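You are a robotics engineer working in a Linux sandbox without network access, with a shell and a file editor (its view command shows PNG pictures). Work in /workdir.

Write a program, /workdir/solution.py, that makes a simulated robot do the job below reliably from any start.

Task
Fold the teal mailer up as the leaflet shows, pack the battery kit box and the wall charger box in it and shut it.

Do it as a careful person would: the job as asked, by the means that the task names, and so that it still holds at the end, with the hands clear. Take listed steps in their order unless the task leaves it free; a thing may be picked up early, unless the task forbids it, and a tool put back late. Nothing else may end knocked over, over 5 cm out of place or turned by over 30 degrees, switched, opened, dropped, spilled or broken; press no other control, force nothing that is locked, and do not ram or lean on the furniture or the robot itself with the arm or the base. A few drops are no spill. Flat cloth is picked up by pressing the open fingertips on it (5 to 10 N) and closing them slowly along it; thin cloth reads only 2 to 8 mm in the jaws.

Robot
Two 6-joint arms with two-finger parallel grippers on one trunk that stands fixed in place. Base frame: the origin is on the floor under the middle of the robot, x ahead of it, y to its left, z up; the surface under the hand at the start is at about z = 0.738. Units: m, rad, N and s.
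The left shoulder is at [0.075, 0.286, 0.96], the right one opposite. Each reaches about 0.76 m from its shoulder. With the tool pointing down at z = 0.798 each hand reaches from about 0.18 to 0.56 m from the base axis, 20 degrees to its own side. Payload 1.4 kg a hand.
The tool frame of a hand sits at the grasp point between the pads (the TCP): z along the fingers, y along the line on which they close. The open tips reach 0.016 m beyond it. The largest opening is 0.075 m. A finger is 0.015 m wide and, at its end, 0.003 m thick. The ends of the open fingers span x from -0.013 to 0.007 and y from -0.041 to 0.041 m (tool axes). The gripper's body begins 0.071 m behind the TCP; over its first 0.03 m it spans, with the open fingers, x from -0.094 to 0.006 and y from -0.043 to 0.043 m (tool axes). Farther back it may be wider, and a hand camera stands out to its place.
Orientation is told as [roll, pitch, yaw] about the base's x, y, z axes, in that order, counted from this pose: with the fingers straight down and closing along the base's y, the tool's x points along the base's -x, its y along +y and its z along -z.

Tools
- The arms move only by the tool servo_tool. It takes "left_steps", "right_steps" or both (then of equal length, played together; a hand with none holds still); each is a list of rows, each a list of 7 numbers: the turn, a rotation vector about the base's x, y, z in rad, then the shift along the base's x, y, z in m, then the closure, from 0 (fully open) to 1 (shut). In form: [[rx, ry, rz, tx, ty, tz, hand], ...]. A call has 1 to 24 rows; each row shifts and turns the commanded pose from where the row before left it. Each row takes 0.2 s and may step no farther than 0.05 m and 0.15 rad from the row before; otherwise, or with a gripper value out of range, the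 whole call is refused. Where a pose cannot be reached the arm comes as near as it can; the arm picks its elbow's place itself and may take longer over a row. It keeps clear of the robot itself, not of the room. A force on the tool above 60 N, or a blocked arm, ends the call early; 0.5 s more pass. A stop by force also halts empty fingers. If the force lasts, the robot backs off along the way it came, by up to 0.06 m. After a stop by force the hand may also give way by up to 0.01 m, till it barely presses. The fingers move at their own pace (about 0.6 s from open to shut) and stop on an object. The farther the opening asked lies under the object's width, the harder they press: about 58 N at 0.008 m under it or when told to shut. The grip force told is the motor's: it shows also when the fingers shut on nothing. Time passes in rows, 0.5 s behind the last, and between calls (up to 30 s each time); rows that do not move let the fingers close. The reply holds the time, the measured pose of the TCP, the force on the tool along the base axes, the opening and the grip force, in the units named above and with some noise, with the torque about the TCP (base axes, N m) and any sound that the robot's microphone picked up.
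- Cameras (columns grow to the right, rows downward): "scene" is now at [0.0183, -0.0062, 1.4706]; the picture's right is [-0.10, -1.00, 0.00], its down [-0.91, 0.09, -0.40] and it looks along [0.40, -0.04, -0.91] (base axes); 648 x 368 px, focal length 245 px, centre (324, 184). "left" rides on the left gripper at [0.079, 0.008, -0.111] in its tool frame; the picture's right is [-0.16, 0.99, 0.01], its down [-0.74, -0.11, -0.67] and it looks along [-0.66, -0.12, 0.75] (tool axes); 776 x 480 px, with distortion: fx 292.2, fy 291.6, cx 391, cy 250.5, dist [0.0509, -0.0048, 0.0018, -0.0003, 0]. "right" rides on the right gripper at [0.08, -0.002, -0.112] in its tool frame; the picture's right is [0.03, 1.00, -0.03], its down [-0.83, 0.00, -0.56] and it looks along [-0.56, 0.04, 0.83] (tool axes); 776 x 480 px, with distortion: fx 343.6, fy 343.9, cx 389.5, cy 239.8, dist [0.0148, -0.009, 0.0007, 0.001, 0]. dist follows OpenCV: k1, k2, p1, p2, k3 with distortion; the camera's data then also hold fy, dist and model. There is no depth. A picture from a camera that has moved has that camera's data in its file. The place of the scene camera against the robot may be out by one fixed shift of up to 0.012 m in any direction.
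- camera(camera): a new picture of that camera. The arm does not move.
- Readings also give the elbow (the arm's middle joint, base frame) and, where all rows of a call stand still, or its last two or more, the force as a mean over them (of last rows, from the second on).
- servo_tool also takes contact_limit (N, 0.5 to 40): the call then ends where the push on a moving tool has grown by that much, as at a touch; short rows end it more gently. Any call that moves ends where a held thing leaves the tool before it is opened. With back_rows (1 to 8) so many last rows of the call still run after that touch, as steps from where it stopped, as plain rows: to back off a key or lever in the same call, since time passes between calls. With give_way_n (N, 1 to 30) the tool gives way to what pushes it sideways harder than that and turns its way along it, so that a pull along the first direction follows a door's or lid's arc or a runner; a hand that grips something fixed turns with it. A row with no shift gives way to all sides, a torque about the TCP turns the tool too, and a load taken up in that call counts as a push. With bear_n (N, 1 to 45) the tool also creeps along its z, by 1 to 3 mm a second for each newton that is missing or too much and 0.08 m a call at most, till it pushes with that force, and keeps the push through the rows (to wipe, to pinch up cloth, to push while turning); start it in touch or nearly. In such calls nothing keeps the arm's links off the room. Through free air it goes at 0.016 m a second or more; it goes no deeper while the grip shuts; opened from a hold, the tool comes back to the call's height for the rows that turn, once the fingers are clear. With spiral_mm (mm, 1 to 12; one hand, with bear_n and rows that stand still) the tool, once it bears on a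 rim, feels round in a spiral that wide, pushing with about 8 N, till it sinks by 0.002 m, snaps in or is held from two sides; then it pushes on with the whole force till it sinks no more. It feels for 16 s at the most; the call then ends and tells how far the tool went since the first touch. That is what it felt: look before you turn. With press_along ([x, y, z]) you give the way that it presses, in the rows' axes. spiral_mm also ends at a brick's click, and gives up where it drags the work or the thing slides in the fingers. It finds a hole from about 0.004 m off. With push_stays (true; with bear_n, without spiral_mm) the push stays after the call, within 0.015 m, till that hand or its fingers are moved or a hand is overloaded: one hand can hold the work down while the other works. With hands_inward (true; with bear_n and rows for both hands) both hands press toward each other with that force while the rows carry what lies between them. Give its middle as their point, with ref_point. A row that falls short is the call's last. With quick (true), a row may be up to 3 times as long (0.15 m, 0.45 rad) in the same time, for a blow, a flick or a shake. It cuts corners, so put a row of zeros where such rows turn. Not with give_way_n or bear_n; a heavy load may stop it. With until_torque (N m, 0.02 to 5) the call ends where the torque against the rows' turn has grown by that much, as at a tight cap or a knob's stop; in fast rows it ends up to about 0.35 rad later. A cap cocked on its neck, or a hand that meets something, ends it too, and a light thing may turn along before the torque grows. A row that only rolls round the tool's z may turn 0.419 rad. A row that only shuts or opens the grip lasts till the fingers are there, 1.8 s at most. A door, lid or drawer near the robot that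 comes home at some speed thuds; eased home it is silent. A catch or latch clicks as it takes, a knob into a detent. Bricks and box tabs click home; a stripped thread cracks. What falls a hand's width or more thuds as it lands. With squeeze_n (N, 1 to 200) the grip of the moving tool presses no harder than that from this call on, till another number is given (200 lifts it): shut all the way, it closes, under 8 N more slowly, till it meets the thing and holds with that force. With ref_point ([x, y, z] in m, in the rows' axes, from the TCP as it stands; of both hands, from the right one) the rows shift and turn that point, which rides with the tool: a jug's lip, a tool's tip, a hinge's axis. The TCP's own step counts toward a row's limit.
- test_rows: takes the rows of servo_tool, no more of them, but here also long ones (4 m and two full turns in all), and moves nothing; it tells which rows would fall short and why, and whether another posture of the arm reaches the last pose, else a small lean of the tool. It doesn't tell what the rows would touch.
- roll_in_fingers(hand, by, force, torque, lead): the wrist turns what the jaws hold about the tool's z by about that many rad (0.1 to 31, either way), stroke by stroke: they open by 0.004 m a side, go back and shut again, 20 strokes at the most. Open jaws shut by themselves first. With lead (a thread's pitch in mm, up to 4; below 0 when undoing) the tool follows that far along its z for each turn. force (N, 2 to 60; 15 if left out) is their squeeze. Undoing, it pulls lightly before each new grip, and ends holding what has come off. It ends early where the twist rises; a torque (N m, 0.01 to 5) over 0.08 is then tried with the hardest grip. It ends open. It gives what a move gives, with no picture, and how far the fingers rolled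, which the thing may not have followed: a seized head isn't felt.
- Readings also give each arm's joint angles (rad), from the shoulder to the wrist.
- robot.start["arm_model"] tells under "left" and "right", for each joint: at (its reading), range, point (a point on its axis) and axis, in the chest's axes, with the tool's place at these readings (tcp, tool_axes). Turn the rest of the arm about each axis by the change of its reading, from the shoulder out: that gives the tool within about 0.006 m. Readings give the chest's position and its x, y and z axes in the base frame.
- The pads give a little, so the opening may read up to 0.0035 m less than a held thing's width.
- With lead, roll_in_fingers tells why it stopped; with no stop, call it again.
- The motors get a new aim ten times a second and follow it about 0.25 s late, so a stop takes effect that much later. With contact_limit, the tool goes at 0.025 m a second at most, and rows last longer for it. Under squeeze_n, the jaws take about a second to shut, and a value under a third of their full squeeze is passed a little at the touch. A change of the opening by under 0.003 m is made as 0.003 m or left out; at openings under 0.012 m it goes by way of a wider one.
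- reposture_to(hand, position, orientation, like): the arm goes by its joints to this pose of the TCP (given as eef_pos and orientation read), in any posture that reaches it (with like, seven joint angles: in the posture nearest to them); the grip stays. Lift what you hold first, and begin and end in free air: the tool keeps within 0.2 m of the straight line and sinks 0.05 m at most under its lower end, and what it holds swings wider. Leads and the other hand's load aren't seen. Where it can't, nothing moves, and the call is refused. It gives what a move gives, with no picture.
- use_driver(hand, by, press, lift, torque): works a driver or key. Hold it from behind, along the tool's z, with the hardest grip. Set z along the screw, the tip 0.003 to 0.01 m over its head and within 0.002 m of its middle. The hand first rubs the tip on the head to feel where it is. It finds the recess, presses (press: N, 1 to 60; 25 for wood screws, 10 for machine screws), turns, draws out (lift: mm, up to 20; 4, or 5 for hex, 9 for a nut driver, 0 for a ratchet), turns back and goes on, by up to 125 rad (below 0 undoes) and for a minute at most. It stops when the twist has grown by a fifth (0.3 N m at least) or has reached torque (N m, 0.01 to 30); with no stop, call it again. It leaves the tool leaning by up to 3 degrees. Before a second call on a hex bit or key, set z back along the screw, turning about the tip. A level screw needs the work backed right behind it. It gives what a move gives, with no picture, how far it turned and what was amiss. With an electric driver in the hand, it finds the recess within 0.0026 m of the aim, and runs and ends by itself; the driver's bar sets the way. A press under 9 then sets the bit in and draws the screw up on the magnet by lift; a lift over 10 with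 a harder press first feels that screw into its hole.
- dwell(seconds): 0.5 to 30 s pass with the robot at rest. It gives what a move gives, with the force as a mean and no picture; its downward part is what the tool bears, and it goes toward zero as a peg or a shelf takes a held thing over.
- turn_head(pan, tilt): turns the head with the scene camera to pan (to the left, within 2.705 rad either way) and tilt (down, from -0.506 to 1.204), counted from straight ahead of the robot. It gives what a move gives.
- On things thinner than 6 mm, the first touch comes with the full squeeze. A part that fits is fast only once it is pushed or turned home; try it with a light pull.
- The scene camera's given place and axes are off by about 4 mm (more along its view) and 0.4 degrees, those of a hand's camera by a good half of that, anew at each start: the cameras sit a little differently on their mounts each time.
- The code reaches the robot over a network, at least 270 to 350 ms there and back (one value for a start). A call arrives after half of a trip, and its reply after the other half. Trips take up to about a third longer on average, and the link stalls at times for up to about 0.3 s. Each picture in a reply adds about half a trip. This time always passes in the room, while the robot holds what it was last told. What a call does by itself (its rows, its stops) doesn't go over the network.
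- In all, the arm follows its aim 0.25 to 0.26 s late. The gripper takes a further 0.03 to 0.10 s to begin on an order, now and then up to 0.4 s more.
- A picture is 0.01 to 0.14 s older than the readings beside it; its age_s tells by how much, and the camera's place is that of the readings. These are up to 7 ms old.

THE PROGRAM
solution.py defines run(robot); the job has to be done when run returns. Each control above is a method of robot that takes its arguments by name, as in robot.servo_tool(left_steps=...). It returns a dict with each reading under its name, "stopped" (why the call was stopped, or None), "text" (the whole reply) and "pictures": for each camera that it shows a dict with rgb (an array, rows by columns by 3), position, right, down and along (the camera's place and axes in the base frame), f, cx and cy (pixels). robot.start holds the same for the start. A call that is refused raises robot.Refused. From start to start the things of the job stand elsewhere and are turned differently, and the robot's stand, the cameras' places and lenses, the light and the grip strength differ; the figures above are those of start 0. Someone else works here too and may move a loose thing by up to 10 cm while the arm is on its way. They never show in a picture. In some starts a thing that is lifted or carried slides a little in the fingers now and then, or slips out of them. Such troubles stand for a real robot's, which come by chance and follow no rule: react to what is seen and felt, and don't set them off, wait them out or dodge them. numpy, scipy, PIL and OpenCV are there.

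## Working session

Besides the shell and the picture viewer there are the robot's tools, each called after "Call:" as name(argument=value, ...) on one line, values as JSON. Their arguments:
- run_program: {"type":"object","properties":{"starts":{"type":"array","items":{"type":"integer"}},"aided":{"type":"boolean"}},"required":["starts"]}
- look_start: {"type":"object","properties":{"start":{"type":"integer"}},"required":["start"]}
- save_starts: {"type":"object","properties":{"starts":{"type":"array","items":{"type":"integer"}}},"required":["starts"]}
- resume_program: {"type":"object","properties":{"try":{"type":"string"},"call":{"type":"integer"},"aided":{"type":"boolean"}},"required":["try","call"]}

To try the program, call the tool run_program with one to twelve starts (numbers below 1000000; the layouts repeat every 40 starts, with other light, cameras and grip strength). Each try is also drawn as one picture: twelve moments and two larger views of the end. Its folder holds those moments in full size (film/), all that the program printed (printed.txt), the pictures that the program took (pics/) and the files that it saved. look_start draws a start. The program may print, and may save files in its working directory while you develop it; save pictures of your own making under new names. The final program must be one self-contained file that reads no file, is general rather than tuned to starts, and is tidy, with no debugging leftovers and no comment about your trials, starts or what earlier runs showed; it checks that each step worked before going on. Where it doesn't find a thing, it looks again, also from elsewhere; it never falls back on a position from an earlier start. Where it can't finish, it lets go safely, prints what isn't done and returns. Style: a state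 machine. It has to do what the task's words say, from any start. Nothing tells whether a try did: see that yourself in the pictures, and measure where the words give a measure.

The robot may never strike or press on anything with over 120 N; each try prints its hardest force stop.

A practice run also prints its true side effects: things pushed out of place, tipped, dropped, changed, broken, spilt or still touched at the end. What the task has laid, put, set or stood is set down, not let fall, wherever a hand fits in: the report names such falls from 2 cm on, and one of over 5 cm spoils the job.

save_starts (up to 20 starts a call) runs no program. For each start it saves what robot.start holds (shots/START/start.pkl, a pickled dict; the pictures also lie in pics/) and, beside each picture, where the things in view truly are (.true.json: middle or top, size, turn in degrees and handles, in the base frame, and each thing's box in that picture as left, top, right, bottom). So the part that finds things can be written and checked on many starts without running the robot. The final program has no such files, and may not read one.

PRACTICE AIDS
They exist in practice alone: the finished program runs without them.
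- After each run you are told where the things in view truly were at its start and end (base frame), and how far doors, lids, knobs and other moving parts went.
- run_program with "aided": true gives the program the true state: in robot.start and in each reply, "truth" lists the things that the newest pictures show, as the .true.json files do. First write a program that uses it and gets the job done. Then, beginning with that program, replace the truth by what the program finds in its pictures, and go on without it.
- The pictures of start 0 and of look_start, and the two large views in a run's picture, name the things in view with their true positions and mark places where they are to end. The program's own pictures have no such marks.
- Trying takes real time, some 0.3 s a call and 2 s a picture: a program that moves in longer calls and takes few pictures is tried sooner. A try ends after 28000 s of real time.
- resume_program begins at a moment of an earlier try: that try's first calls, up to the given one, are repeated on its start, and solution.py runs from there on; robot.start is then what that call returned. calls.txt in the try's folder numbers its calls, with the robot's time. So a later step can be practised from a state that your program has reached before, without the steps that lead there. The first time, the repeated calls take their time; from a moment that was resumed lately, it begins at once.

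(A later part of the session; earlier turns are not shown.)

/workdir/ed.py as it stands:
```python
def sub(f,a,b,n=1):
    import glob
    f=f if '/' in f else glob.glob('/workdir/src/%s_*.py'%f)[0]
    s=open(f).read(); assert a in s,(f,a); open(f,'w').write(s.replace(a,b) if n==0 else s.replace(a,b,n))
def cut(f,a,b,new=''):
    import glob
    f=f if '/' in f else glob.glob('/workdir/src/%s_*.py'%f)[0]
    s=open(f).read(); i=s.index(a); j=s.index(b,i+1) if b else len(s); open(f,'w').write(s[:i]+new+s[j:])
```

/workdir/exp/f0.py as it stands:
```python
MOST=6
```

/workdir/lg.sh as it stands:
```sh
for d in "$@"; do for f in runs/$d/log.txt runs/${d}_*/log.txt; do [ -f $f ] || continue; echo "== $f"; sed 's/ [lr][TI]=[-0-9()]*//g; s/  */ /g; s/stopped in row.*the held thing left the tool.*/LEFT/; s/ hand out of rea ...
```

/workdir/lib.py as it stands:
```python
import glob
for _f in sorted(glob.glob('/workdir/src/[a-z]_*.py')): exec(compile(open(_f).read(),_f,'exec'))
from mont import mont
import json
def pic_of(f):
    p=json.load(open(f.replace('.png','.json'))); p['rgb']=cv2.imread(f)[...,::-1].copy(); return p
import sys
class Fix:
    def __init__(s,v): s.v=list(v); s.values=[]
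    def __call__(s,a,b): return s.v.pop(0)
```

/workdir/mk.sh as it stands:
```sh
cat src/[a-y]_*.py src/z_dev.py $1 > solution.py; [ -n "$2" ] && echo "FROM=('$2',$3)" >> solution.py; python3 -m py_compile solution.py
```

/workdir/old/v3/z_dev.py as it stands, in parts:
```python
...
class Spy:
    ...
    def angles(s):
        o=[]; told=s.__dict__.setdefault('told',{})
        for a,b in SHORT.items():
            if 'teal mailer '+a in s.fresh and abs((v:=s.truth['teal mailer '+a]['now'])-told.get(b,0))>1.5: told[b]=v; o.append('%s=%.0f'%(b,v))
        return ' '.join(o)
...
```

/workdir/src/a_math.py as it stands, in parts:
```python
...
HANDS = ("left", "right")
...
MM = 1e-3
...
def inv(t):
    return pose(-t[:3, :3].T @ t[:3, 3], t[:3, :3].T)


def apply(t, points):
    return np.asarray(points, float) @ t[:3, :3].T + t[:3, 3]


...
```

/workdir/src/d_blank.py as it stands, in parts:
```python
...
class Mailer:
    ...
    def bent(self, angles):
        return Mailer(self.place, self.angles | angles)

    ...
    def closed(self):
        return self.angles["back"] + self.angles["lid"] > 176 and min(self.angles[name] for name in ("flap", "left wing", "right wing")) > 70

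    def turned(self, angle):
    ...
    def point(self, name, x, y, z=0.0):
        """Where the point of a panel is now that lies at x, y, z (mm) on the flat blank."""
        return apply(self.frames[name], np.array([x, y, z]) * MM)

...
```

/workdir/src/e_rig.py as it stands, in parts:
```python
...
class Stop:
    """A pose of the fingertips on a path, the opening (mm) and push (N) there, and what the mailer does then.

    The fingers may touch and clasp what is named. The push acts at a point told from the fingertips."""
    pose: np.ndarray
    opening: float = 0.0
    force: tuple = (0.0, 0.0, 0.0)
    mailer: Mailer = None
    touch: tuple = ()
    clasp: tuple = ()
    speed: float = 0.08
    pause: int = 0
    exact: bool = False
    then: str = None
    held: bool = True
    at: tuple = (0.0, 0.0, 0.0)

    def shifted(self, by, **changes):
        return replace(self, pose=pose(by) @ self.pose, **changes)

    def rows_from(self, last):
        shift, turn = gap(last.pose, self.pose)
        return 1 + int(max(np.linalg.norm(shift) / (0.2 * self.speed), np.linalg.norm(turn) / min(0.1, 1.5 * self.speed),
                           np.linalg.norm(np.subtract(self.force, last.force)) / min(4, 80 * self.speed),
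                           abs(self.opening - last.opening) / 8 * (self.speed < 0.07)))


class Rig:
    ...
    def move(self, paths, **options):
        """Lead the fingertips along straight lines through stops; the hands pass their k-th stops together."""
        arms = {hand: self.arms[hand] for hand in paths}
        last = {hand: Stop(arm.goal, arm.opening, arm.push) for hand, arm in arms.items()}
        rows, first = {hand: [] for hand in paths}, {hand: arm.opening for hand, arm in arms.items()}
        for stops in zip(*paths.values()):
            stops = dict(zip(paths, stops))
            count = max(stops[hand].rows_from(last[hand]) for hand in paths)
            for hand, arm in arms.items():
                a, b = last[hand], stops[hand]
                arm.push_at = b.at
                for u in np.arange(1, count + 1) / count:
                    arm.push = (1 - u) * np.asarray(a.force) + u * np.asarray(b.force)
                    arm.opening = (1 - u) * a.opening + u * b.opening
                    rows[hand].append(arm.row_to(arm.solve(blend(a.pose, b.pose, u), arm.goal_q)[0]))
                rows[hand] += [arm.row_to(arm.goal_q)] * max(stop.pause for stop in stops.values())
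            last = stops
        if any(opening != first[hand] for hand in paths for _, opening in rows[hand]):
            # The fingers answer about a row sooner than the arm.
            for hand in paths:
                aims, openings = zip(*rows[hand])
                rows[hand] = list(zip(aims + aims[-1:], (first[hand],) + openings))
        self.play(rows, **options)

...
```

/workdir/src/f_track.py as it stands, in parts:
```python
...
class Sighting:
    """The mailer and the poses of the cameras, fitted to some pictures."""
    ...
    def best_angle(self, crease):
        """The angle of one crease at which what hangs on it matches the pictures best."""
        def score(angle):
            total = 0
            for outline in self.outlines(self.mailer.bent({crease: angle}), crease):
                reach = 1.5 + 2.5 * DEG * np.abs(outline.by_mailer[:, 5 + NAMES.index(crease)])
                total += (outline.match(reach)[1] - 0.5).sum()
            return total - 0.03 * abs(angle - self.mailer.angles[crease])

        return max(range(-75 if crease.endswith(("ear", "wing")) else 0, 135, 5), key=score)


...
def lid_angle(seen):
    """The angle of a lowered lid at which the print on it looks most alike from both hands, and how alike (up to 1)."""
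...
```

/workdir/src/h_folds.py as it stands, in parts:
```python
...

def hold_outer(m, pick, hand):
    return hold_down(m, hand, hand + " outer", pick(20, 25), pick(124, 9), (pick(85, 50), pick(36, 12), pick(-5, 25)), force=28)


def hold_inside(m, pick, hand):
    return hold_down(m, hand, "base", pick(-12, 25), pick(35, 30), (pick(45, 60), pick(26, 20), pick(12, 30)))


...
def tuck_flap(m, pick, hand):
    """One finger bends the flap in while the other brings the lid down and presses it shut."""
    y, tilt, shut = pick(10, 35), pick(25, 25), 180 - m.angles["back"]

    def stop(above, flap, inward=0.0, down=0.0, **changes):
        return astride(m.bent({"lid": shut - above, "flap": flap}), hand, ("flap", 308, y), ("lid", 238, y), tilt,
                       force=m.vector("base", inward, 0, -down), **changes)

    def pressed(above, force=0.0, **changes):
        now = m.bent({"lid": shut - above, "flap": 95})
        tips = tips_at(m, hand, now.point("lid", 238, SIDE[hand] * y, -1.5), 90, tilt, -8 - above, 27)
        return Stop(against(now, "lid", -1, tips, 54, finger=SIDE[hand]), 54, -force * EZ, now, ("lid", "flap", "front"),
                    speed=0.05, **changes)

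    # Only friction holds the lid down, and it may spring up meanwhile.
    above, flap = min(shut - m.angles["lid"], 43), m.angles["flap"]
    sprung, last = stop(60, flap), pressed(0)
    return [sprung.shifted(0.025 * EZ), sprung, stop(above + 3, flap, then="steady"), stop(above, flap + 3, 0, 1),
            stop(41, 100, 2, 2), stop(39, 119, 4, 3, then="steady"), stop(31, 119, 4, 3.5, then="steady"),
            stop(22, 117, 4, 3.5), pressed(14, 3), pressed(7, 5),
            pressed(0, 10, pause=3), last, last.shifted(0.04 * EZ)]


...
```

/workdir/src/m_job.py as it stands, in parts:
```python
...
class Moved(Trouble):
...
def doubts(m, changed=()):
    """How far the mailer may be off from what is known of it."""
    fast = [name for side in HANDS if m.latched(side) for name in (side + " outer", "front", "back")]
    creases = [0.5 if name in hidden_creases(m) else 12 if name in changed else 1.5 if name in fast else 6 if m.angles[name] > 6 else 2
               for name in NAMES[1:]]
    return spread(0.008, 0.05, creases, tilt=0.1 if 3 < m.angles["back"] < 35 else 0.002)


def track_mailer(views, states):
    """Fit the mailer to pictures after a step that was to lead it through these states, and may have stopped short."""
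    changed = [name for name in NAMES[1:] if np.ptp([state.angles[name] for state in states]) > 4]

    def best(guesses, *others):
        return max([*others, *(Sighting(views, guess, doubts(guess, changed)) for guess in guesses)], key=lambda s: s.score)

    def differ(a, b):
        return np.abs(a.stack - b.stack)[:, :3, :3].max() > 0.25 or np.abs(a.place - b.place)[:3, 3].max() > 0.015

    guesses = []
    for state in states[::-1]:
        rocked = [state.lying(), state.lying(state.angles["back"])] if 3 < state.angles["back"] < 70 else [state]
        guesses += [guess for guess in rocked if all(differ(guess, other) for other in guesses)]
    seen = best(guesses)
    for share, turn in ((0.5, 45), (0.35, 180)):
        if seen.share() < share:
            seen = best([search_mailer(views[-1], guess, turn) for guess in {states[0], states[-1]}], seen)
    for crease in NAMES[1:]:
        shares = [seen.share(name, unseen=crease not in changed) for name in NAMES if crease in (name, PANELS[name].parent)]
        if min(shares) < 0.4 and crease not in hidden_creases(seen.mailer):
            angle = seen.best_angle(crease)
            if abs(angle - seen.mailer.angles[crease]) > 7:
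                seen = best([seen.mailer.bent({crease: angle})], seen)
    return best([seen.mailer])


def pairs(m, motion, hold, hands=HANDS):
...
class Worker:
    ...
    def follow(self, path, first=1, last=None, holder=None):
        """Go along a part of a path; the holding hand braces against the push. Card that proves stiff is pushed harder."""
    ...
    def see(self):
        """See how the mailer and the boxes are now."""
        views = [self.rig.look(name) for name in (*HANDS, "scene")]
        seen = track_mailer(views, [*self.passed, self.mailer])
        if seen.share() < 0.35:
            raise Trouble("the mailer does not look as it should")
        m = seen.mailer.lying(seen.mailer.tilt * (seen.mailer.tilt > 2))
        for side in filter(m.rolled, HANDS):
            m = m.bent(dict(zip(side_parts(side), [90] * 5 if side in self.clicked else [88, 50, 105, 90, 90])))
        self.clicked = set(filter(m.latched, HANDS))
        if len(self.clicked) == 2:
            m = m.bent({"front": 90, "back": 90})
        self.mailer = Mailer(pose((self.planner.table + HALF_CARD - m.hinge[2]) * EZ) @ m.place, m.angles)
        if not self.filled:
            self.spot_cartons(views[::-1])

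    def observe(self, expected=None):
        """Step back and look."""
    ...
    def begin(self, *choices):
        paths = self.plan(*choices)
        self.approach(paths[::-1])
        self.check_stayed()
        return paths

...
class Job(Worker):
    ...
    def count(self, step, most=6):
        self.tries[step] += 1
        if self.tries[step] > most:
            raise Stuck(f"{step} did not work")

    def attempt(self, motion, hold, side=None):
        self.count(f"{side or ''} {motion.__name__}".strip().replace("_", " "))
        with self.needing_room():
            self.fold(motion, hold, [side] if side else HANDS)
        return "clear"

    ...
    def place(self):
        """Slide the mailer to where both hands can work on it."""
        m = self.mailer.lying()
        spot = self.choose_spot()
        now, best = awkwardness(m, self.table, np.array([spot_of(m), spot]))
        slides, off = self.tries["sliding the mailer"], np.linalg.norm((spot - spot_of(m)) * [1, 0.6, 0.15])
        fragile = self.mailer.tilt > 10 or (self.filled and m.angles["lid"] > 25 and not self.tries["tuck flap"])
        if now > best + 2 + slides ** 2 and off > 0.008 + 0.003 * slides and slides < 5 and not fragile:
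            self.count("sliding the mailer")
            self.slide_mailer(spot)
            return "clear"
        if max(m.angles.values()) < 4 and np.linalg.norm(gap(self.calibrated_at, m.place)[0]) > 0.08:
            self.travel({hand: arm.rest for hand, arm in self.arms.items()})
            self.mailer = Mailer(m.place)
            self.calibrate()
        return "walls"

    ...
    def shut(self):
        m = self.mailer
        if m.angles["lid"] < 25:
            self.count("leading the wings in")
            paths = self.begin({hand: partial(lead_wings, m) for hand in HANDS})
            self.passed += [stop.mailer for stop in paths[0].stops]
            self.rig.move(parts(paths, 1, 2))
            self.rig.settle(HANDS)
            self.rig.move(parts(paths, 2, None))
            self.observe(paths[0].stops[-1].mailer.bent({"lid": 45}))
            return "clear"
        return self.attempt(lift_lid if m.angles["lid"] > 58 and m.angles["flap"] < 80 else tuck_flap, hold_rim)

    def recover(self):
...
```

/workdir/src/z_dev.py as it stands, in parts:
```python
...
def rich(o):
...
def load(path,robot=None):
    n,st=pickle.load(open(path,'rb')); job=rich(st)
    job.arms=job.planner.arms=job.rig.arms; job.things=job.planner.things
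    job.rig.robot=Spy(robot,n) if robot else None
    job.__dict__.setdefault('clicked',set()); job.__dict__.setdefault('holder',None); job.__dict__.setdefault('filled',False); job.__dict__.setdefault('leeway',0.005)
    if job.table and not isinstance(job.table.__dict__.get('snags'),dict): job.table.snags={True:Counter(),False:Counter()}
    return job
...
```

```bash
cd /workdir && cat > tmp/e1.py <<'EOF'
from ed import *
sub('m','''    return best([seen.mailer])

''','''    if max(state.angles["lid"] for state in states) > 25:
        lid, likeness = lid_angle(seen)
        if likeness > 0.8:
            changed = ["flap"]
            return best([seen.mailer.bent({"lid": lid, "flap": flap, **wings}) for flap in (50, 70, 90, 105)
                         for wings in ({}, {side + " wing": 88 for side in HANDS})])
    return best([seen.mailer])

''')
sub('m','''for name in (side + " outer", "front", "back")]
''','''for name in (side + " outer", "front", "back")]
    fast += ["lid"] * (m.angles["lid"] > 25)
''')
sub('m','''    fast += ["lid"] * (m.angles["lid"] > 25)''','''    fast += ["lid"] if m.angles["lid"] > 25 else []''')
sub('d','''        return self.angles["back"] + self.angles["lid"] > 176 and min(self.angles[name] for name in ("flap", "left wing", "right wing")) > 70
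''','''        return self.tucked and self.angles["lid"] > 87 and min(self.angles[side + " wing"] for side in HANDS) > 70

    @property
    def tucked(self):
        x, _, z = apply(inv(self.place), self.point("flap", 327, 0)) / MM
        return x > -73 and z < 68 and self.angles["lid"] > 50
''')
sub('m','''        return self.attempt(lift_lid if m.angles["lid"] > 58 and m.angles["flap"] < 80 else tuck_flap, hold_rim)
''','''        if m.tucked:
            self.count("pressing the lid shut")
            path, = self.begin(*({hand: partial(press_lid, m)} for hand in HANDS))
            self.follow(path)
            self.observe(path.stops[-1].mailer)
            return "clear"
        return self.attempt(lift_lid if m.angles["lid"] > 58 else tuck_flap, hold_rim)
''')
sub('m','''fragile = self.mailer.tilt > 10 or (''','''fragile = self.mailer.tilt > 10 or m.tucked or (''')
sub('e','''    held: bool = True
''','''    held: bool = True
    trimmed: bool = True
''')
sub('e','''                    arm.opening = (1 - u) * a.opening + u * b.opening
''','''                    arm.opening = (1 - u) * a.opening + u * b.opening
                    arm.trim *= 1 if b.trimmed else 0.75
''')
sub('h','''("lid", "flap", "front"),
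                    speed=0.05, **changes)

    # Only''','''("lid", "flap", "front"),
                    speed=0.05, trimmed=False, **changes)

    # Only''')
sub('h','''pressed(14, 3), pressed(7, 5),
            pressed(0, 10, pause=3)''','''pressed(14, 4), pressed(7, 6),
            pressed(0, 12, pause=3)''')
cut('h','def hold_outer(','def hold_inside(','')
sub('/workdir/src/f_track.py','''        return max(range(-75 if crease.endswith(("ear", "wing")) else 0, 135, 5), key=score)''','''        return max(range(-75 if crease.endswith(("ear", "wing")) else 0, 95 if crease == "lid" else 135, 5), key=score)''')
EOF
python3 - < tmp/e1.py; cat > tmp/x.py <<'EOF'
from lib import *
import time
for run in sorted(glob.glob('runs/141_*')+glob.glob('runs/135_*')+glob.glob('runs/142_*')):
  for f in sorted(glob.glob(run+'/sight*'))[-3:]:
    d=rich(pickle.load(open(f,'rb'))); views,states=d['views'],d['states']
    if states[-1].angles['lid']<25: continue
    m=track_mailer(views,states).mailer
    print(f[5:17],*['%.0f(%.0f)'%(m.angles[n],d['true'].get(n,-1)) for n in ('lid','flap','left wing','right wing')],m.tucked,m.closed)
EOF
python3 - < tmp/x.py; sh lg.sh 141_start29 | head -n 8 | cut -c1-200; sh lg.sh 141_start8 | grep -B1 -A2 "crease_back_ear l" | cut -c1-200;  sh lg.sh 141_start17 | grep -A3 "lift_side r" | head -n 5| cut -c1-200
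```

```text
135_start43/ 46(46) 77(76) 87(88) 86(88) False False
135_start43/ 93(91) 105(89) 86(88) 85(89) True True
135_start46/ 47(47) 77(76) 87(88) 87(88) False False
135_start46/ 93(91) 90(89) 87(88) 86(89) True True
135_start59/ 48(48) 69(68) 87(88) 87(88) False False
135_start59/ 94(91) 105(89) 87(88) 95(89) True True
135_start79/ 45(45) 78(76) 88(88) 86(88) False False
135_start79/ 93(91) 105(89) 88(88) 86(89) True True
141_start17/ 38(37) 78(77) 89(88) 78(87) False False
141_start17/ 79(79) 109(99) 88(88) 88(89) True False
141_start21/ 45(45) 74(74) 94(88) 92(88) False False
141_start21/ 93(91) 105(88) 93(88) 87(89) True True
141_start24/ 45(45) 75(74) 87(88) 86(88) False False
141_start24/ 93(91) 105(89) 86(88) 88(89) True True
141_start27/ 39(37) 71(71) 92(87) 94(87) False False
141_start27/ 66(66) 106(104) 91(88) 94(89) True False
141_start27/ 51(50) 76(74) 87(88) 94(88) False False
141_start29/ 37(37) 72(71) 88(87) 91(87) False False
141_start29/ 93(91) 105(89) 88(88) 91(89) True True
141_start31/ 51(50) 76(75) 89(88) 86(88) False False
141_start31/ 93(91) 105(89) 89(89) 85(89) True True
141_start8/s 38(38) 68(67) 88(88) 86(88) False False
141_start8/s 92(91) 105(89) 89(88) 87(89) True True
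142_start27/ 57(57) 60(59) 91(88) 95(88) False False
== runs/141_start29/log.txt

 box b 343,-159 61 
 box w 502,-184 86 
 [75] LEFT
!! clear: LEFT > 0.94
 box w 340,-202 2 was 352,-216 0 > 0.94
121 PLAN lift_front l[58,111,6] r[107,78,107,2,-14] > 0.94 @403,165/-14.6 B=-0
!! walls: the mailer has been moved > 0.81 > 0.81
289 PLAN crease_back_ear l[-2,8,59,-13,16,61,-13,47,14,51,30,-43,18] r[0,200,85,35] > 0.86 @436,118/2.4 F=85 B=79 lBE=38(34)
305 PLAN crease_back_ear l[-2,8,59,-15,17,62,-15,47,17,52,27,-42,15] r[0,200,85,35] > 0.87 B=64 lBE=81
320 PLAN twist_front_ear l[0,15] r[0,200,85,35] > 0.88 lFE=85
338 PLAN crease_back_ear r[-2,8,59,-15,17,62,-15,47,17,52,27,-42,15] l[0,200,85,35] > 0.87 rBE=81
523 PLAN lift_side r[0,11] l[-12,35,45,26,12] > 0.90 @424,97/-4.8
538 PLAN stand_back r[198,127,15,8,64] l[-9,32,11,34,5] > 0.86 B=84
550 PLAN lift_side r[-7,19]M9@9 l[-7,24,30,33,8] > 0.86 @427,94/-4.3
568 PLAN fold_side l[12,15,34,57] r[-14,35,38,27,9]
 [584] heard: click, click > 0.76 @439,88/-12.7 B=95 lid=-0(10) lO=87
```

```bash
cd /workdir && cat > tmp/e1.py <<'EOF'
from ed import *
sub('m','''        if len(self.clicked) == 2:
            m = m.bent({"front": 90, "back": 90})
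''','''        if self.clicked:
            upright = 86 + 2 * len(self.clicked)
            m = m.bent({"front": upright, "back": upright, "lid": m.angles["lid"] + m.angles["back"] - upright})
''')
sub('m','''        return max([*others, *(Sighting(views, guess, doubts(guess, changed)) for guess in guesses)], key=lambda s: s.score)
''','''        return max([*others, *(Sighting(views, guess, doubts(guess, changed)) for guess in guesses)],
                   key=lambda seen: (max(seen.mailer.angles.values()) < 140, seen.score))
''')
sub('d','self.angles["lid"] > 87 and','self.angles["lid"] > 89 and')
EOF
python3 - < tmp/e1.py; sh mk.sh exp/f0.py
```

```text
(no output)
```

Call:
run_program(starts=[32,33,34,36,38,54,57,67], aided=true)

```text
start 32: the program ran to its end; ended at 1385 s after 576 calls; force stops 0; side effects: none; picture: runs/144_start32/film.png
truly, at the start (base frame, m): teal mailer middle [0.435, 0.161, 0.741], turned -100.0 degrees; battery kit box middle [0.587, -0.114, 0.748], turned -18.0 degrees; teal mailer inside top [0.439, 0.161, 0.742], turned -100.0 degrees; wall charger box middle [0.451, -0.16, 0.752], turned 73.0 degrees; lens ring middle [0.375, -0.461, 0.755], turned -102.0 degrees; loudspeaker middle [0.423, -0.475, 0.756], turned -102.0 degrees; lens ring middle [0.385, -0.415, 0.755], turned -102.0 degrees; sim reader middle [0.434, -0.424, 0.756], turned -102.0 degrees; teal mailer front wall middle [0.336, 0.179, 0.741], turned to 0.0 degrees (shut 90.0, open 0.0); charging coil middle [0.485, -0.504, 0.754], turned -102.0 degrees; camera module middle [0.397, -0.358, 0.757], turned -102.0 degrees; parts carrier middle [0.45, -0.405, 0.747], turned -102.0 degrees; vibration motor middle [0.445, -0.371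, 0.756], turned -102.0 degrees; phone battery pack middle [0.5, -0.432, 0.757], turned -102.0 degrees; teal mailer left front ear middle [0.36, 0.311, 0.741], turned to -0.0 degrees (shut 90.0, open 0.0); camera module middle [0.407, -0.313, 0.757], turned -102.0 degrees
truly, at the end (base frame, m): teal mailer middle [0.42, 0.059, 0.741], turned -88.0 degrees; battery kit box middle [0.422, 0.028, 0.751], turned 2.0 degrees; teal mailer inside top [0.424, 0.059, 0.742], turned -88.0 degrees; wall charger box middle [0.423, 0.097, 0.755], turned 1.0 degrees; lens ring middle [0.375, -0.461, 0.755], turned -102.0 degrees; lens ring middle [0.385, -0.415, 0.755], turned -102.0 degrees; loudspeaker middle [0.423, -0.475, 0.756], turned -102.0 degrees; sim reader middle [0.434, -0.424, 0.756], turned -102.0 degrees; camera module middle [0.397, -0.358, 0.757], turned -102.0 degrees; vibration motor middle [0.445, -0.371, 0.756], turned -102.0 degrees; parts carrier middle [0.45, -0.405, 0.747], turned -102.0 degrees; charging coil middle [0.485, -0.504, 0.754], turned -102.0 degrees; camera module middle [0.407, -0.313, 0.757], turned -102.0 degrees; phone battery pack middle [0.5, -0.432, 0.757], turned -102.0 degrees; earpiece middle [0.456, -0.323, 0.757], turned -102.0 degrees; charging port board middle [0.513, -0.374, 0.756], turned -102.0 degrees
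truly, parts that move: teal mailer front wall turns from 90 (shut) to 0 (open) degrees: 0 at the start, 0 to 145.2 on the way, 89.5 at the end; teal mailer left front ear turns from 90 (shut) to 0 (open) degrees: -0 at the start, -19.3 to 157.3 on the way, 89.6 at the end; teal mailer left inner wall turns from 90 (shut) to 0 (open) degrees: 0 at the start, 0 to 125.7 on the way, 90.3 at the end; teal mailer left outer wall turns from 90 (shut) to 0 (open) degrees: 0 at the start, -4.6 to 91.2 on the way, 89.6 at the end; teal mailer left wall top turns from 90 (shut) to 0 (open) degrees: 0 at the start, -0.4 to 90.6 on the way, 89.1 at the end; teal mailer back wall turns from 90 (shut) to 0 (open) degrees: -0 at the start, -0 to 146.1 on the way, 89.5 at the end; teal mailer left back ear turns from 90 (shut) to 0 (open) degrees: 0 at the start, -22.7 to 152.5 on the way, 89.6 at the end; teal mailer right front ear turns from 90 (shut) to 0 (open) degrees: -0 at the start, -19.3 to 157.4 on the way, 89.6 at the end

start 33: the program ran to its end; ended at 1328 s after 541 calls; force stops 0; side effects: none; picture: runs/144_start33/film.png
truly, at the start (base frame, m): teal mailer middle [0.425, 0.071, 0.733], turned -129.0 degrees; battery kit box middle [0.371, -0.209, 0.739], turned -2.0 degrees; teal mailer inside top [0.428, 0.068, 0.734], turned -129.0 degrees; wall charger box middle [0.508, -0.258, 0.745], turned -103.0 degrees; teal mailer front wall middle [0.347, 0.134, 0.733], turned to 0.0 degrees (shut 90.0, open 0.0); teal mailer right front ear middle [0.262, 0.029, 0.733], turned to -0.0 degrees (shut 90.0, open 0.0); teal mailer right outer wall middle [0.335, -0.04, 0.733], turned to 0.0 degrees (shut 90.0, open 0.0); teal mailer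 left front ear middle [0.433, 0.238, 0.733], turned to -0.0 degrees (shut 90.0, open 0.0); teal mailer right wall top middle [0.311, -0.07, 0.733], turned to 0.0 degrees (shut 90.0, open 0.0); lens ring middle [0.403, -0.533, 0.747], turned -95.0 degrees; lens ring middle [0.408, -0.482, 0.747], turned -95.0 degrees; teal mailer left outer wall middle [0.515, 0.181, 0.733], turned to 0.0 degrees (shut 90.0, open 0.0); teal mailer back wall middle [0.503, 0.007, 0.733], turned to -0.0 degrees (shut 90.0, open 0.0); teal mailer right inner wall middle [0.287, -0.098, 0.733], turned to 0.0 degrees (shut 90.0, open 0.0); camera module middle [0.413, -0.418, 0.749], turned -95.0 degrees; teal mailer left wall top middle [0.539, 0.211, 0.733], turned to 0.0 degrees (shut 90.0, open 0.0)
truly, at the end (base frame, m): lens ring middle [0.403, -0.533, 0.747], turned -95.0 degrees; lens ring middle [0.408, -0.482, 0.747], turned -95.0 degrees; camera module middle [0.413, -0.418, 0.749], turned -95.0 degrees; loudspeaker middle [0.452, -0.541, 0.749], turned -95.0 degrees; sim reader middle [0.457, -0.484, 0.749], turned -95.0 degrees; camera module middle [0.418, -0.367, 0.749], turned -95.0 degrees; vibration motor middle [0.463, -0.424, 0.749], turned -95.0 degrees; parts carrier middle [0.471, -0.462, 0.739], turned -95.0 degrees; earpiece middle [0.467, -0.371, 0.749], turned -95.0 degrees; yellow cloth middle [0.513, 0.589, 0.749], its own corners [[0.597, 0.593, 0.737], [0.54, 0.537, 0.734], [0.426, 0.577, 0.732], [0.486, 0.705, 0.734]], 29% lying open; phone battery pack middle [0.524, -0.484, 0.749], turned -95.0 degrees; charging coil middle [0.517, -0.563, 0.746], turned -95.0 degrees; charging port board middle [0.53, -0.419, 0.748], turned -95.0 degrees; logic board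 middle [0.535, -0.367, 0.748], turned -95.0 degrees; teal mailer left wall top middle [0.421, 0.182, 0.802], turned to 82.1 degrees (shut 90.0, open 0.0); teal mailer left outer wall middle [0.421, 0.186, 0.767], turned to 89.7 degrees (shut 90.0, open 0.0)
truly, parts that move: teal mailer front wall turns from 90 (shut) to 0 (open) degrees: 0 at the start, 0 to 147.3 on the way, 89.3 at the end; teal mailer right front ear turns from 90 (shut) to 0 (open) degrees: -0 at the start, -24.4 to 157.9 on the way, 89.6 at the end; teal mailer right outer wall turns from 90 (shut) to 0 (open) degrees: 0 at the start, -1.1 to 90.4 on the way, 89.7 at the end; teal mailer left front ear turns from 90 (shut) to 0 (open) degrees: -0 at the start, -24.4 to 157.8 on the way, 89.6 at the end; teal mailer right wall top turns from 90 (shut) to 0 (open) degrees: 0 at the start, -0.4 to 98.8 on the way, 94.1 at the end; teal mailer left outer wall turns from 90 (shut) to 0 (open) degrees: 0 at the start, -1.8 to 92.6 on the way, 89.7 at the end; teal mailer back wall turns from 90 (shut) to 0 (open) degrees: -0 at the start, -0 to 148.8 on the way, 91.1 at the end; teal mailer right inner wall turns from 90 (shut) to 0 (open) degrees: 0 at the start, 0 to 111.2 on the way, 86.3 at the end

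start 34: the program ran to its end; ended at 1556 s after 685 calls; force stops 1, the hardest at 62 N; side effects: none; picture: runs/144_start34/film.png
truly, at the start (base frame, m): teal mailer middle [0.373, 0.251, 0.736], turned -83.0 degrees; battery kit box middle [0.383, -0.093, 0.743], turned -13.0 degrees; teal mailer inside top [0.377, 0.252, 0.737], turned -83.0 degrees; wall charger box middle [0.579, -0.03, 0.746], turned 41.0 degrees; teal mailer front wall middle [0.273, 0.24, 0.736], turned to 0.0 degrees (shut 90.0, open 0.0); teal mailer right front ear middle [0.289, 0.106, 0.736], turned to -0.0 degrees (shut 90.0, open 0.0); teal mailer right outer wall middle [0.389, 0.109, 0.736], turned to 0.0 degrees (shut 90.0, open 0.0); teal mailer back wall middle [0.473, 0.263, 0.736], turned to -0.0 degrees (shut 90.0, open 0.0); teal mailer left front ear middle [0.258, 0.374, 0.736], turned to -0.0 degrees (shut 90.0, open 0.0); lens ring middle [0.479, -0.393, 0.75], turned -85.0 degrees; teal mailer left outer wall middle [0.356, 0.394, 0.736], turned to 0.0 degrees (shut 90.0, open 0.0); lens ring middle [0.475, -0.344, 0.75], turned -85.0 degrees; teal mailer right wall top middle [0.394, 0.072, 0.736], turned to 0.0 degrees (shut 90.0, open 0.0); camera module middle [0.47, -0.284, 0.752], turned -85.0 degrees; teal mailer right back ear middle [0.488, 0.129, 0.736], turned to 0.0 degrees (shut 90.0, open 0.0); teal mailer left wall top middle [0.352, 0.431, 0.736], turned to 0.0 degrees (shut 90.0, open 0.0)
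truly, at the end (base frame, m): teal mailer middle [0.413, 0.168, 0.736], turned -91.0 degrees; battery kit box middle [0.374, -0.286, 0.743], turned -91.0 degrees; teal mailer inside top [0.417, 0.168, 0.737], turned -91.0 degrees; teal mailer right lid wing middle [0.476, 0.044, 0.871], turned to 1.2 degrees (shut 90.0, open 0.0); teal mailer left lid wing middle [0.481, 0.29, 0.871], turned to -1.4 degrees (shut 90.0, open 0.0); teal mailer tuck flap middle [0.479, 0.167, 0.966], turned to 0.1 degrees (shut 90.0, open 0.0); teal mailer left wall top middle [0.415, 0.273, 0.805], turned to 87.1 degrees (shut 90.0, open 0.0); teal mailer lid middle [0.479, 0.167, 0.87], turned to -1.0 degrees (shut 90.0, open 0.0); teal mailer right front ear middle [0.375, 0.061, 0.77], turned to 84.7 degrees (shut 90.0, open 0.0); teal mailer right back ear middle [0.448, 0.059, 0.769], turned to 82.5 degrees (shut 90.0, open 0.0); teal mailer left outer wall middle [0.415, 0.277, 0.771], turned to 89.6 degrees (shut 90.0, open 0.0); teal mailer left inner wall middle [0.415, 0.27, 0.771], turned to 92.3 degrees (shut 90.0, open 0.0); teal mailer left front ear middle [0.378, 0.274, 0.77], turned to 89.6 degrees (shut 90.0, open 0.0); teal mailer left back ear middle [0.451, 0.273, 0.768], turned to 89.6 degrees (shut 90.0, open 0.0); teal mailer right inner wall middle [0.41, -0.048, 0.749], turned to 19.6 degrees (shut 90.0, open 0.0); teal mailer right outer wall middle [0.411, 0.025, 0.736], turned to 0.5 degrees (shut 90.0, open 0.0)
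truly, parts that move: teal mailer front wall turns from 90 (shut) to 0 (open) degrees: 0 at the start, -0.5 to 159 on the way, 89 at the end; teal mailer right front ear turns from 90 (shut) to 0 (open) degrees: -0 at the start, -64.1 to 158.2 on the way, 84.7 at the end; teal mailer right outer wall turns from 90 (shut) to 0 (open) degrees: 0 at the start, -6.9 to 3.4 on the way, 0.5 at the end; teal mailer back wall turns from 90 (shut) to 0 (open) degrees: -0 at the start, -0 to 152.8 on the way, 91 at the end; teal mailer left front ear turns from 90 (shut) to 0 (open) degrees: -0 at the start, -64.1 to 157.3 on the way, 89.6 at the end; teal mailer left outer wall turns from 90 (shut) to 0 (open) degrees: 0 at the start, -0.8 to 90.6 on the way, 89.6 at the end; teal mailer right wall top turns from 90 (shut) to 0 (open) degrees: 0 at the start, -0.5 to 2.3 on the way, 1.4 at the end; teal mailer right back ear turns from 90 (shut) to 0 (open) degrees: 0 at the start, -43.9 to 152.9 on the way, 82.5 at the end

start 36: the program ran to its end; ended at 1365 s after 593 calls; force stops 0; side effects: none; picture: runs/144_start36/film.png
truly, at the start (base frame, m): teal mailer middle [0.379, 0.034, 0.74], turned -98.0 degrees; battery kit box middle [0.299, -0.258, 0.748], turned -162.0 degrees; teal mailer inside top [0.383, 0.034, 0.742], turned -98.0 degrees; wall charger box middle [0.557, -0.25, 0.751], turned -41.0 degrees; camera module middle [0.341, -0.549, 0.756], turned -93.0 degrees; lens ring middle [0.338, -0.608, 0.754], turned -93.0 degrees; teal mailer front wall middle [0.279, 0.049, 0.74], turned to 0.0 degrees (shut 90.0, open 0.0); camera module middle [0.343, -0.502, 0.756], turned -93.0 degrees; lens ring middle [0.336,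 -0.656, 0.754], turned -93.0 degrees; sim reader middle [0.39, -0.609, 0.756], turned -93.0 degrees; vibration motor middle [0.393, -0.554, 0.756], turned -93.0 degrees; earpiece middle [0.395, -0.504, 0.756], turned -93.0 degrees; loudspeaker middle [0.388, -0.662, 0.756], turned -93.0 degrees; teal mailer left front ear middle [0.3, 0.182, 0.74], turned to -0.0 degrees (shut 90.0, open 0.0); parts carrier middle [0.403, -0.588, 0.747], turned -93.0 degrees; teal mailer left outer wall middle [0.4, 0.176, 0.74], turned to 0.0 degrees (shut 90.0, open 0.0)
truly, at the end (base frame, m): camera module middle [0.343, -0.502, 0.756], turned -93.0 degrees; camera module middle [0.341, -0.549, 0.756], turned -93.0 degrees; earpiece middle [0.395, -0.504, 0.756], turned -93.0 degrees; lens ring middle [0.338, -0.608, 0.754], turned -93.0 degrees; vibration motor middle [0.393, -0.554, 0.756], turned -93.0 degrees; sim reader middle [0.39, -0.609, 0.756], turned -93.0 degrees; lens ring middle [0.336, -0.656, 0.754], turned -93.0 degrees; parts carrier middle [0.403, -0.588, 0.747], turned -93.0 degrees; yellow cloth middle [0.453, 0.472, 0.757], its own corners [[0.541, 0.474, 0.743], [0.493, 0.412, 0.74], [0.363, 0.455, 0.739], [0.418, 0.602, 0.739]], 33% lying open; logic board middle [0.465, -0.498, 0.755], turned -93.0 degrees; loudspeaker middle [0.388, -0.662, 0.756], turned -93.0 degrees; charging port board middle [0.463, -0.546, 0.756], turned -93.0 degrees; phone battery pack middle [0.46, -0.606, 0.756], turned -93.0 degrees; charging coil middle [0.457, -0.68, 0.754], turned -93.0 degrees; teal mailer left wall top middle [0.421, 0.167, 0.809], turned to 89.3 degrees (shut 90.0, open 0.0); teal mailer left outer wall middle [0.421, 0.17, 0.775], turned to 89.6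 degrees (shut 90.0, open 0.0)
truly, parts that move: teal mailer front wall turns from 90 (shut) to 0 (open) degrees: 0 at the start, 0 to 144.5 on the way, 89.3 at the end; teal mailer left front ear turns from 90 (shut) to 0 (open) degrees: -0 at the start, -15.5 to 157.5 on the way, 89.6 at the end; teal mailer left outer wall turns from 90 (shut) to 0 (open) degrees: 0 at the start, -1.4 to 90.6 on the way, 89.6 at the end; teal mailer back wall turns from 90 (shut) to 0 (open) degrees: -0 at the start, -0 to 147.7 on the way, 91.1 at the end; teal mailer left back ear turns from 90 (shut) to 0 (open) degrees: 0 at the start, -23.6 to 153.2 on the way, 89.6 at the end; teal mailer left wall top turns from 90 (shut) to 0 (open) degrees: 0 at the start, -0.4 to 91.8 on the way, 89.3 at the end; teal mailer left inner wall turns from 90 (shut) to 0 (open) degrees: 0 at the start, 0 to 123.6 on the way, 90.1 at the end; teal mailer left lid wing turns from 90 (shut) to 0 (open) degrees: 0 at the start, 0 to 107.9 on the way, 89.1 at the end

start 38: the program ran to its end; ended at 1899 s after 793 calls; force stops 1, the hardest at 74 N; side effects: none; picture: runs/144_start38/film.png
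truly, at the start (base frame, m): teal mailer middle [0.353, 0.156, 0.743], turned -83.0 degrees; battery kit box middle [0.324, -0.204, 0.751], turned -27.0 degrees; teal mailer inside top [0.357, 0.156, 0.744], turned -83.0 degrees; wall charger box middle [0.548, -0.177, 0.754], turned 137.0 degrees; teal mailer front wall middle [0.253, 0.143, 0.743], turned to 0.0 degrees (shut 90.0, open 0.0); teal mailer left front ear middle [0.236, 0.277, 0.743], turned to -0.0 degrees (shut 90.0, open 0.0); camera module middle [0.488, -0.402, 0.759], turned -81.0 degrees; teal mailer left outer wall middle [0.334, 0.298, 0.743], turned to 0.0 degrees (shut 90.0, open 0.0); teal mailer right front ear middle [0.271, 0.009, 0.743], turned to -0.0 degrees (shut 90.0, open 0.0); lens ring middle [0.498, -0.462, 0.756], turned -81.0 degrees; teal mailer back wall middle [0.453, 0.169, 0.743], turned to -0.0 degrees (shut 90.0, open 0.0); camera module middle [0.48, -0.355, 0.759], turned -81.0 degrees; teal mailer right outer wall middle [0.371, 0.014, 0.743], turned to 0.0 degrees (shut 90.0, open 0.0); lens ring middle [0.506, -0.51, 0.756], turned -81.0 degrees; teal mailer left wall top middle [0.329, 0.335, 0.743], turned to 0.0 degrees (shut 90.0, open 0.0); teal mailer right wall top middle [0.376, -0.024, 0.743], turned to 0.0 degrees (shut 90.0, open 0.0)
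truly, at the end (base frame, m): teal mailer middle [0.417, 0.069, 0.743], turned -89.0 degrees; battery kit box middle [0.419, 0.105, 0.754], turned 1.0 degrees; teal mailer inside top [0.421, 0.069, 0.744], turned -89.0 degrees; wall charger box middle [0.417, 0.033, 0.757], turned -180.0 degrees; yellow cloth middle [0.26, 0.596, 0.76], its own corners [[0.339, 0.627, 0.748], [0.302, 0.555, 0.744], [0.181, 0.557, 0.742], [0.198, 0.698, 0.744]], 29% lying open; lens ring middle [0.498, -0.462, 0.756], turned -81.0 degrees; lens ring middle [0.506, -0.51, 0.756], turned -81.0 degrees; camera module middle [0.488, -0.402, 0.759], turned -81.0 degrees; camera module middle [0.48, -0.355, 0.759], turned -81.0 degrees; sim reader middle [0.55, -0.451, 0.758], turned -81.0 degrees; loudspeaker middle [0.559, -0.505, 0.758], turned -81.0 degrees; vibration motor middle [0.541, -0.396, 0.758], turned -81.0 degrees; earpiece middle [0.532, -0.346, 0.758], turned -81.0 degrees; parts carrier middle [0.558, -0.428, 0.749], turned -81.0 degrees; teal mailer left wall top middle [0.416, 0.174, 0.812], turned to 86.3 degrees (shut 90.0, open 0.0); white tray middle [0.534, 0.651, 0.754], turned -83.0 degrees
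truly, parts that move: teal mailer front wall turns from 90 (shut) to 0 (open) degrees: 0 at the start, 0 to 146.7 on the way, 89.5 at the end; teal mailer left front ear turns from 90 (shut) to 0 (open) degrees: -0 at the start, -22 to 157.7 on the way, 89.6 at the end; teal mailer left outer wall turns from 90 (shut) to 0 (open) degrees: 0 at the start, -5.2 to 93.2 on the way, 89.6 at the end; teal mailer right front ear turns from 90 (shut) to 0 (open) degrees: -0 at the start, -22 to 157.6 on the way, 89.6 at the end; teal mailer back wall turns from 90 (shut) to 0 (open) degrees: -0 at the start, -0 to 147.1 on the way, 89.4 at the end; teal mailer right outer wall turns from 90 (shut) to 0 (open) degrees: 0 at the start, -1.1 to 90.4 on the way, 89.6 at the end; teal mailer left wall top turns from 90 (shut) to 0 (open) degrees: 0 at the start, -0.4 to 89.2 on the way, 86.3 at the end; teal mailer right wall top turns from 90 (shut) to 0 (open) degrees: 0 at the start, -0.4 to 99 on the way, 88.6 at the end

start 54: the program ran to its end; ended at 1627 s after 692 calls; force stops 0; side effects: none; picture: runs/144_start54/film.png
truly, at the start (base frame, m): teal mailer middle [0.315, 0.16, 0.743], turned -67.0 degrees; battery kit box middle [0.337, -0.135, 0.751], turned 115.0 degrees; teal mailer inside top [0.319, 0.161, 0.745], turned -67.0 degrees; wall charger box middle [0.603, -0.099, 0.755], turned -117.0 degrees; teal mailer back wall middle [0.409, 0.199, 0.743], turned to -0.0 degrees (shut 90.0, open 0.0); teal mailer left outer wall middle [0.26, 0.292, 0.743], turned to 0.0 degrees (shut 90.0, open 0.0); teal mailer left back ear middle [0.355, 0.323, 0.743], turned to 0.0 degrees (shut 90.0, open 0.0); teal mailer front wall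 middle [0.222, 0.121, 0.743], turned to 0.0 degrees (shut 90.0, open 0.0); teal mailer left wall top middle [0.245, 0.327, 0.743], turned to 0.0 degrees (shut 90.0, open 0.0); teal mailer left front ear middle [0.171, 0.246, 0.743], turned to -0.0 degrees (shut 90.0, open 0.0); teal mailer lid middle [0.5, 0.237, 0.743], turned to -0.0 degrees (shut 90.0, open 0.0); lens ring middle [0.425, -0.419, 0.758], turned -84.0 degrees; lens ring middle [0.42, -0.367, 0.758], turned -84.0 degrees; teal mailer left inner wall middle [0.231, 0.361, 0.743], turned to 0.0 degrees (shut 90.0, open 0.0); teal mailer right back ear middle [0.459, 0.074, 0.743], turned to 0.0 degrees (shut 90.0, open 0.0); teal mailer right outer wall middle [0.371, 0.028, 0.743], turned to 0.0 degrees (shut 90.0, open 0.0)
truly, at the end (base frame, m): teal mailer middle [0.426, 0.166, 0.743], turned -87.0 degrees; battery kit box middle [0.303, -0.238, 0.751], turned -26.0 degrees; teal mailer inside top [0.43, 0.166, 0.745], turned -87.0 degrees; wall charger box middle [0.322, -0.352, 0.755], turned 89.0 degrees; teal mailer left lid wing middle [0.488, 0.292, 0.879], turned to 1.3 degrees (shut 90.0, open 0.0); teal mailer right lid wing middle [0.501, 0.047, 0.879], turned to 1.3 degrees (shut 90.0, open 0.0); teal mailer tuck flap middle [0.497, 0.17, 0.973], turned to -0.0 degrees (shut 90.0, open 0.0); teal mailer left wall top middle [0.421, 0.271, 0.813], turned to 90.3 degrees (shut 90.0, open 0.0); teal mailer right wall top middle [0.432, 0.061, 0.812], turned to 93.5 degrees (shut 90.0, open 0.0); teal mailer lid middle [0.495, 0.169, 0.877], turned to -0.9 degrees (shut 90.0, open 0.0); teal mailer left outer wall middle [0.42, 0.274, 0.778], turned to 89.6 degrees (shut 90.0, open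 0.0); teal mailer left inner wall middle [0.421, 0.267, 0.778], turned to 89.1 degrees (shut 90.0, open 0.0); teal mailer right outer wall middle [0.432, 0.057, 0.778], turned to 89.6 degrees (shut 90.0, open 0.0); teal mailer right inner wall middle [0.432, 0.064, 0.778], turned to 85.9 degrees (shut 90.0, open 0.0); teal mailer left back ear middle [0.457, 0.273, 0.777], turned to 89.6 degrees (shut 90.0, open 0.0); teal mailer right front ear middle [0.395, 0.059, 0.777], turned to 89.6 degrees (shut 90.0, open 0.0)
truly, parts that move: teal mailer back wall turns from 90 (shut) to 0 (open) degrees: -0 at the start, -0 to 148.3 on the way, 89.5 at the end; teal mailer left outer wall turns from 90 (shut) to 0 (open) degrees: 0 at the start, -3 to 92.4 on the way, 89.6 at the end; teal mailer left back ear turns from 90 (shut) to 0 (open) degrees: 0 at the start, -26.8 to 158 on the way, 89.6 at the end; teal mailer front wall turns from 90 (shut) to 0 (open) degrees: 0 at the start, -0.2 to 147.7 on the way, 89.5 at the end; teal mailer left wall top turns from 90 (shut) to 0 (open) degrees: 0 at the start, -0.5 to 91.8 on the way, 90.3 at the end; teal mailer left front ear turns from 90 (shut) to 0 (open) degrees: -0 at the start, -25.1 to 157.7 on the way, 89.6 at the end; teal mailer lid turns from 90 (shut) to 0 (open) degrees: -0 at the start, -1.5 to 16.5 on the way, -0.9 at the end; teal mailer left inner wall turns from 90 (shut) to 0 (open) degrees: 0 at the start, 0 to 110.7 on the way, 89.1 at the end

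start 57: the program ran to its end; ended at 1814 s after 779 calls; force stops 1, the hardest at 60 N; side effects: none; picture: runs/144_start57/film.png
truly, at the start (base frame, m): teal mailer middle [0.352, 0.317, 0.738], turned -96.0 degrees; battery kit box middle [0.419, -0.043, 0.747], turned -137.0 degrees; teal mailer inside top [0.356, 0.316, 0.74], turned -96.0 degrees; wall charger box middle [0.599, 0.084, 0.75], turned 45.0 degrees; lens ring middle [0.561, -0.289, 0.753], turned -77.0 degrees; teal mailer front wall middle [0.252, 0.328, 0.738], turned to 0.0 degrees (shut 90.0, open 0.0); lens ring middle [0.551, -0.246, 0.753], turned -77.0 degrees; teal mailer right front ear middle [0.238, 0.194, 0.738], turned to -0.0 degrees (shut 90.0, open 0.0); teal mailer right outer wall middle [0.336, 0.175, 0.738], turned to 0.0 degrees (shut 90.0, open 0.0); teal mailer right wall top middle [0.332, 0.137, 0.738], turned to 0.0 degrees (shut 90.0, open 0.0); camera module middle [0.538, -0.191, 0.755], turned -77.0 degrees; loudspeaker middle [0.616, -0.28, 0.755], turned -77.0 degrees; teal mailer back wall middle [0.453, 0.305, 0.738], turned to -0.0 degrees (shut 90.0, open 0.0); sim reader middle [0.605, -0.231, 0.755], turned -77.0 degrees; teal mailer right inner wall middle [0.327, 0.1, 0.738], turned to 0.0 degrees (shut 90.0, open 0.0); teal mailer right back ear middle [0.436, 0.171, 0.738], turned to 0.0 degrees (shut 90.0, open 0.0)
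truly, at the end (base frame, m): yellow cloth middle [0.244, 0.758, 0.755], its own corners [[0.319, 0.795, 0.743], [0.29, 0.721, 0.739], [0.169, 0.711, 0.738], [0.172, 0.853, 0.74]], 29% lying open; teal mailer left wall top middle [0.368, 0.166, 0.808], turned to 90.0 degrees (shut 90.0, open 0.0); teal mailer left outer wall middle [0.367, 0.17, 0.773], turned to 89.6 degrees (shut 90.0, open 0.0); teal mailer left inner wall middle [0.368, 0.163, 0.773], turned to 90.4 degrees (shut 90.0, open 0.0); teal mailer left lid wing middle [0.368, 0.159, 0.78], turned to 88.1 degrees (shut 90.0, open 0.0); lens ring middle [0.561, -0.289, 0.753], turned -77.0 degrees; lens ring middle [0.551, -0.246, 0.753], turned -77.0 degrees
truly, parts that move: teal mailer front wall turns from 90 (shut) to 0 (open) degrees: 0 at the start, 0 to 140.4 on the way, 89.3 at the end; teal mailer right front ear turns from 90 (shut) to 0 (open) degrees: -0 at the start, -5.9 to 158.6 on the way, 89.6 at the end; teal mailer right outer wall turns from 90 (shut) to 0 (open) degrees: 0 at the start, -0.8 to 90.4 on the way, 89.6 at the end; teal mailer right wall top turns from 90 (shut) to 0 (open) degrees: 0 at the start, -1.3 to 89.2 on the way, 87 at the end; teal mailer back wall turns from 90 (shut) to 0 (open) degrees: -0 at the start, -0 to 141 on the way, 91 at the end; teal mailer right inner wall turns from 90 (shut) to 0 (open) degrees: 0 at the start, -0.7 to 126.2 on the way, 92.4 at the end; teal mailer right back ear turns from 90 (shut) to 0 (open) degrees: 0 at the start, -7.7 to 152.8 on the way, 89.6 at the end; teal mailer left front ear turns from 90 (shut) to 0 (open) degrees: -0 at the start, -5.9 to 157.3 on the way, 89.6 at the end

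start 67: the program ran to its end; ended at 1598 s after 671 calls; force stops 0; side effects: none; picture: runs/144_start67/film.png
truly, at the start (base frame, m): teal mailer middle [0.336, 0.15, 0.733], turned -87.0 degrees; battery kit box middle [0.521, -0.104, 0.741], turned 102.0 degrees; teal mailer inside top [0.34, 0.15, 0.735], turned -87.0 degrees; wall charger box middle [0.351, -0.162, 0.744], turned 53.0 degrees; lens ring middle [0.389, -0.451, 0.748], turned -117.0 degrees; loudspeaker middle [0.432, -0.477, 0.749], turned -117.0 degrees; lens ring middle [0.41, -0.41, 0.748], turned -117.0 degrees; teal mailer left outer wall middle [0.33, 0.293, 0.733], turned to 0.0 degrees (shut 90.0, open 0.0); sim reader middle [0.456, -0.432, 0.749], turned -117.0 degrees; teal mailer back wall middle [0.437, 0.155, 0.733], turned to -0.0 degrees (shut 90.0, open 0.0); teal mailer front wall middle [0.236, 0.146, 0.733], turned to 0.0 degrees (shut 90.0, open 0.0); charging coil middle [0.486, -0.521, 0.747], turned -117.0 degrees; teal mailer left back ear middle [0.43, 0.29, 0.733], turned to 0.0 degrees (shut 90.0, open 0.0); teal mailer left wall top middle [0.328, 0.331, 0.733], turned to 0.0 degrees (shut 90.0, open 0.0); teal mailer left front ear middle [0.231, 0.28, 0.733], turned to -0.0 degrees (shut 90.0, open 0.0); camera module middle [0.436, -0.359, 0.75], turned -117.0 degrees
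truly, at the end (base frame, m): lens ring middle [0.389, -0.451, 0.748], turned -117.0 degrees; yellow cloth middle [0.343, 0.637, 0.75], its own corners [[0.426, 0.653, 0.738], [0.377, 0.589, 0.734], [0.258, 0.612, 0.732], [0.299, 0.748, 0.734]], 29% lying open; loudspeaker middle [0.432, -0.477, 0.749], turned -117.0 degrees; lens ring middle [0.41, -0.41, 0.748], turned -117.0 degrees; sim reader middle [0.456, -0.432, 0.749], turned -117.0 degrees; camera module middle [0.436, -0.359, 0.75], turned -117.0 degrees; charging coil middle [0.486, -0.521, 0.747], turned -117.0 degrees; parts carrier middle [0.476, -0.418, 0.74], turned -117.0 degrees; vibration motor middle [0.48, -0.384, 0.749], turned -117.0 degrees; phone battery pack middle [0.519, -0.458, 0.75], turned -117.0 degrees; camera module middle [0.457, -0.319, 0.75], turned -117.0 degrees; earpiece middle [0.502, -0.342, 0.749], turned -117.0 degrees; charging port board middle [0.545, -0.406, 0.749], turned -117.0 degrees; teal mailer left wall top middle [0.392, 0.173, 0.802], turned to 89.2 degrees (shut 90.0, open 0.0); logic board middle [0.567, -0.364, 0.749], turned -117.0 degrees; teal mailer left outer wall middle [0.392, 0.177, 0.768], turned to 89.6 degrees (shut 90.0, open 0.0)
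truly, parts that move: teal mailer left outer wall turns from 90 (shut) to 0 (open) degrees: 0 at the start, -3.2 to 92.4 on the way, 89.6 at the end; teal mailer back wall turns from 90 (shut) to 0 (open) degrees: -0 at the start, -0 to 104.4 on the way, 91 at the end; teal mailer front wall turns from 90 (shut) to 0 (open) degrees: 0 at the start, 0 to 143.3 on the way, 89.4 at the end; teal mailer left back ear turns from 90 (shut) to 0 (open) degrees: 0 at the start, -14.9 to 151 on the way, 89.6 at the end; teal mailer left wall top turns from 90 (shut) to 0 (open) degrees: 0 at the start, -0.4 to 94.8 on the way, 89.2 at the end; teal mailer left front ear turns from 90 (shut) to 0 (open) degrees: -0 at the start, -12.3 to 157.5 on the way, 89.6 at the end; teal mailer left inner wall turns from 90 (shut) to 0 (open) degrees: 0 at the start, -0.1 to 119.7 on the way, 90.2 at the end; teal mailer left lid wing turns from 90 (shut) to 0 (open) degrees: 0 at the start, 0 to 106.6 on the way, 89.1 at the end
```

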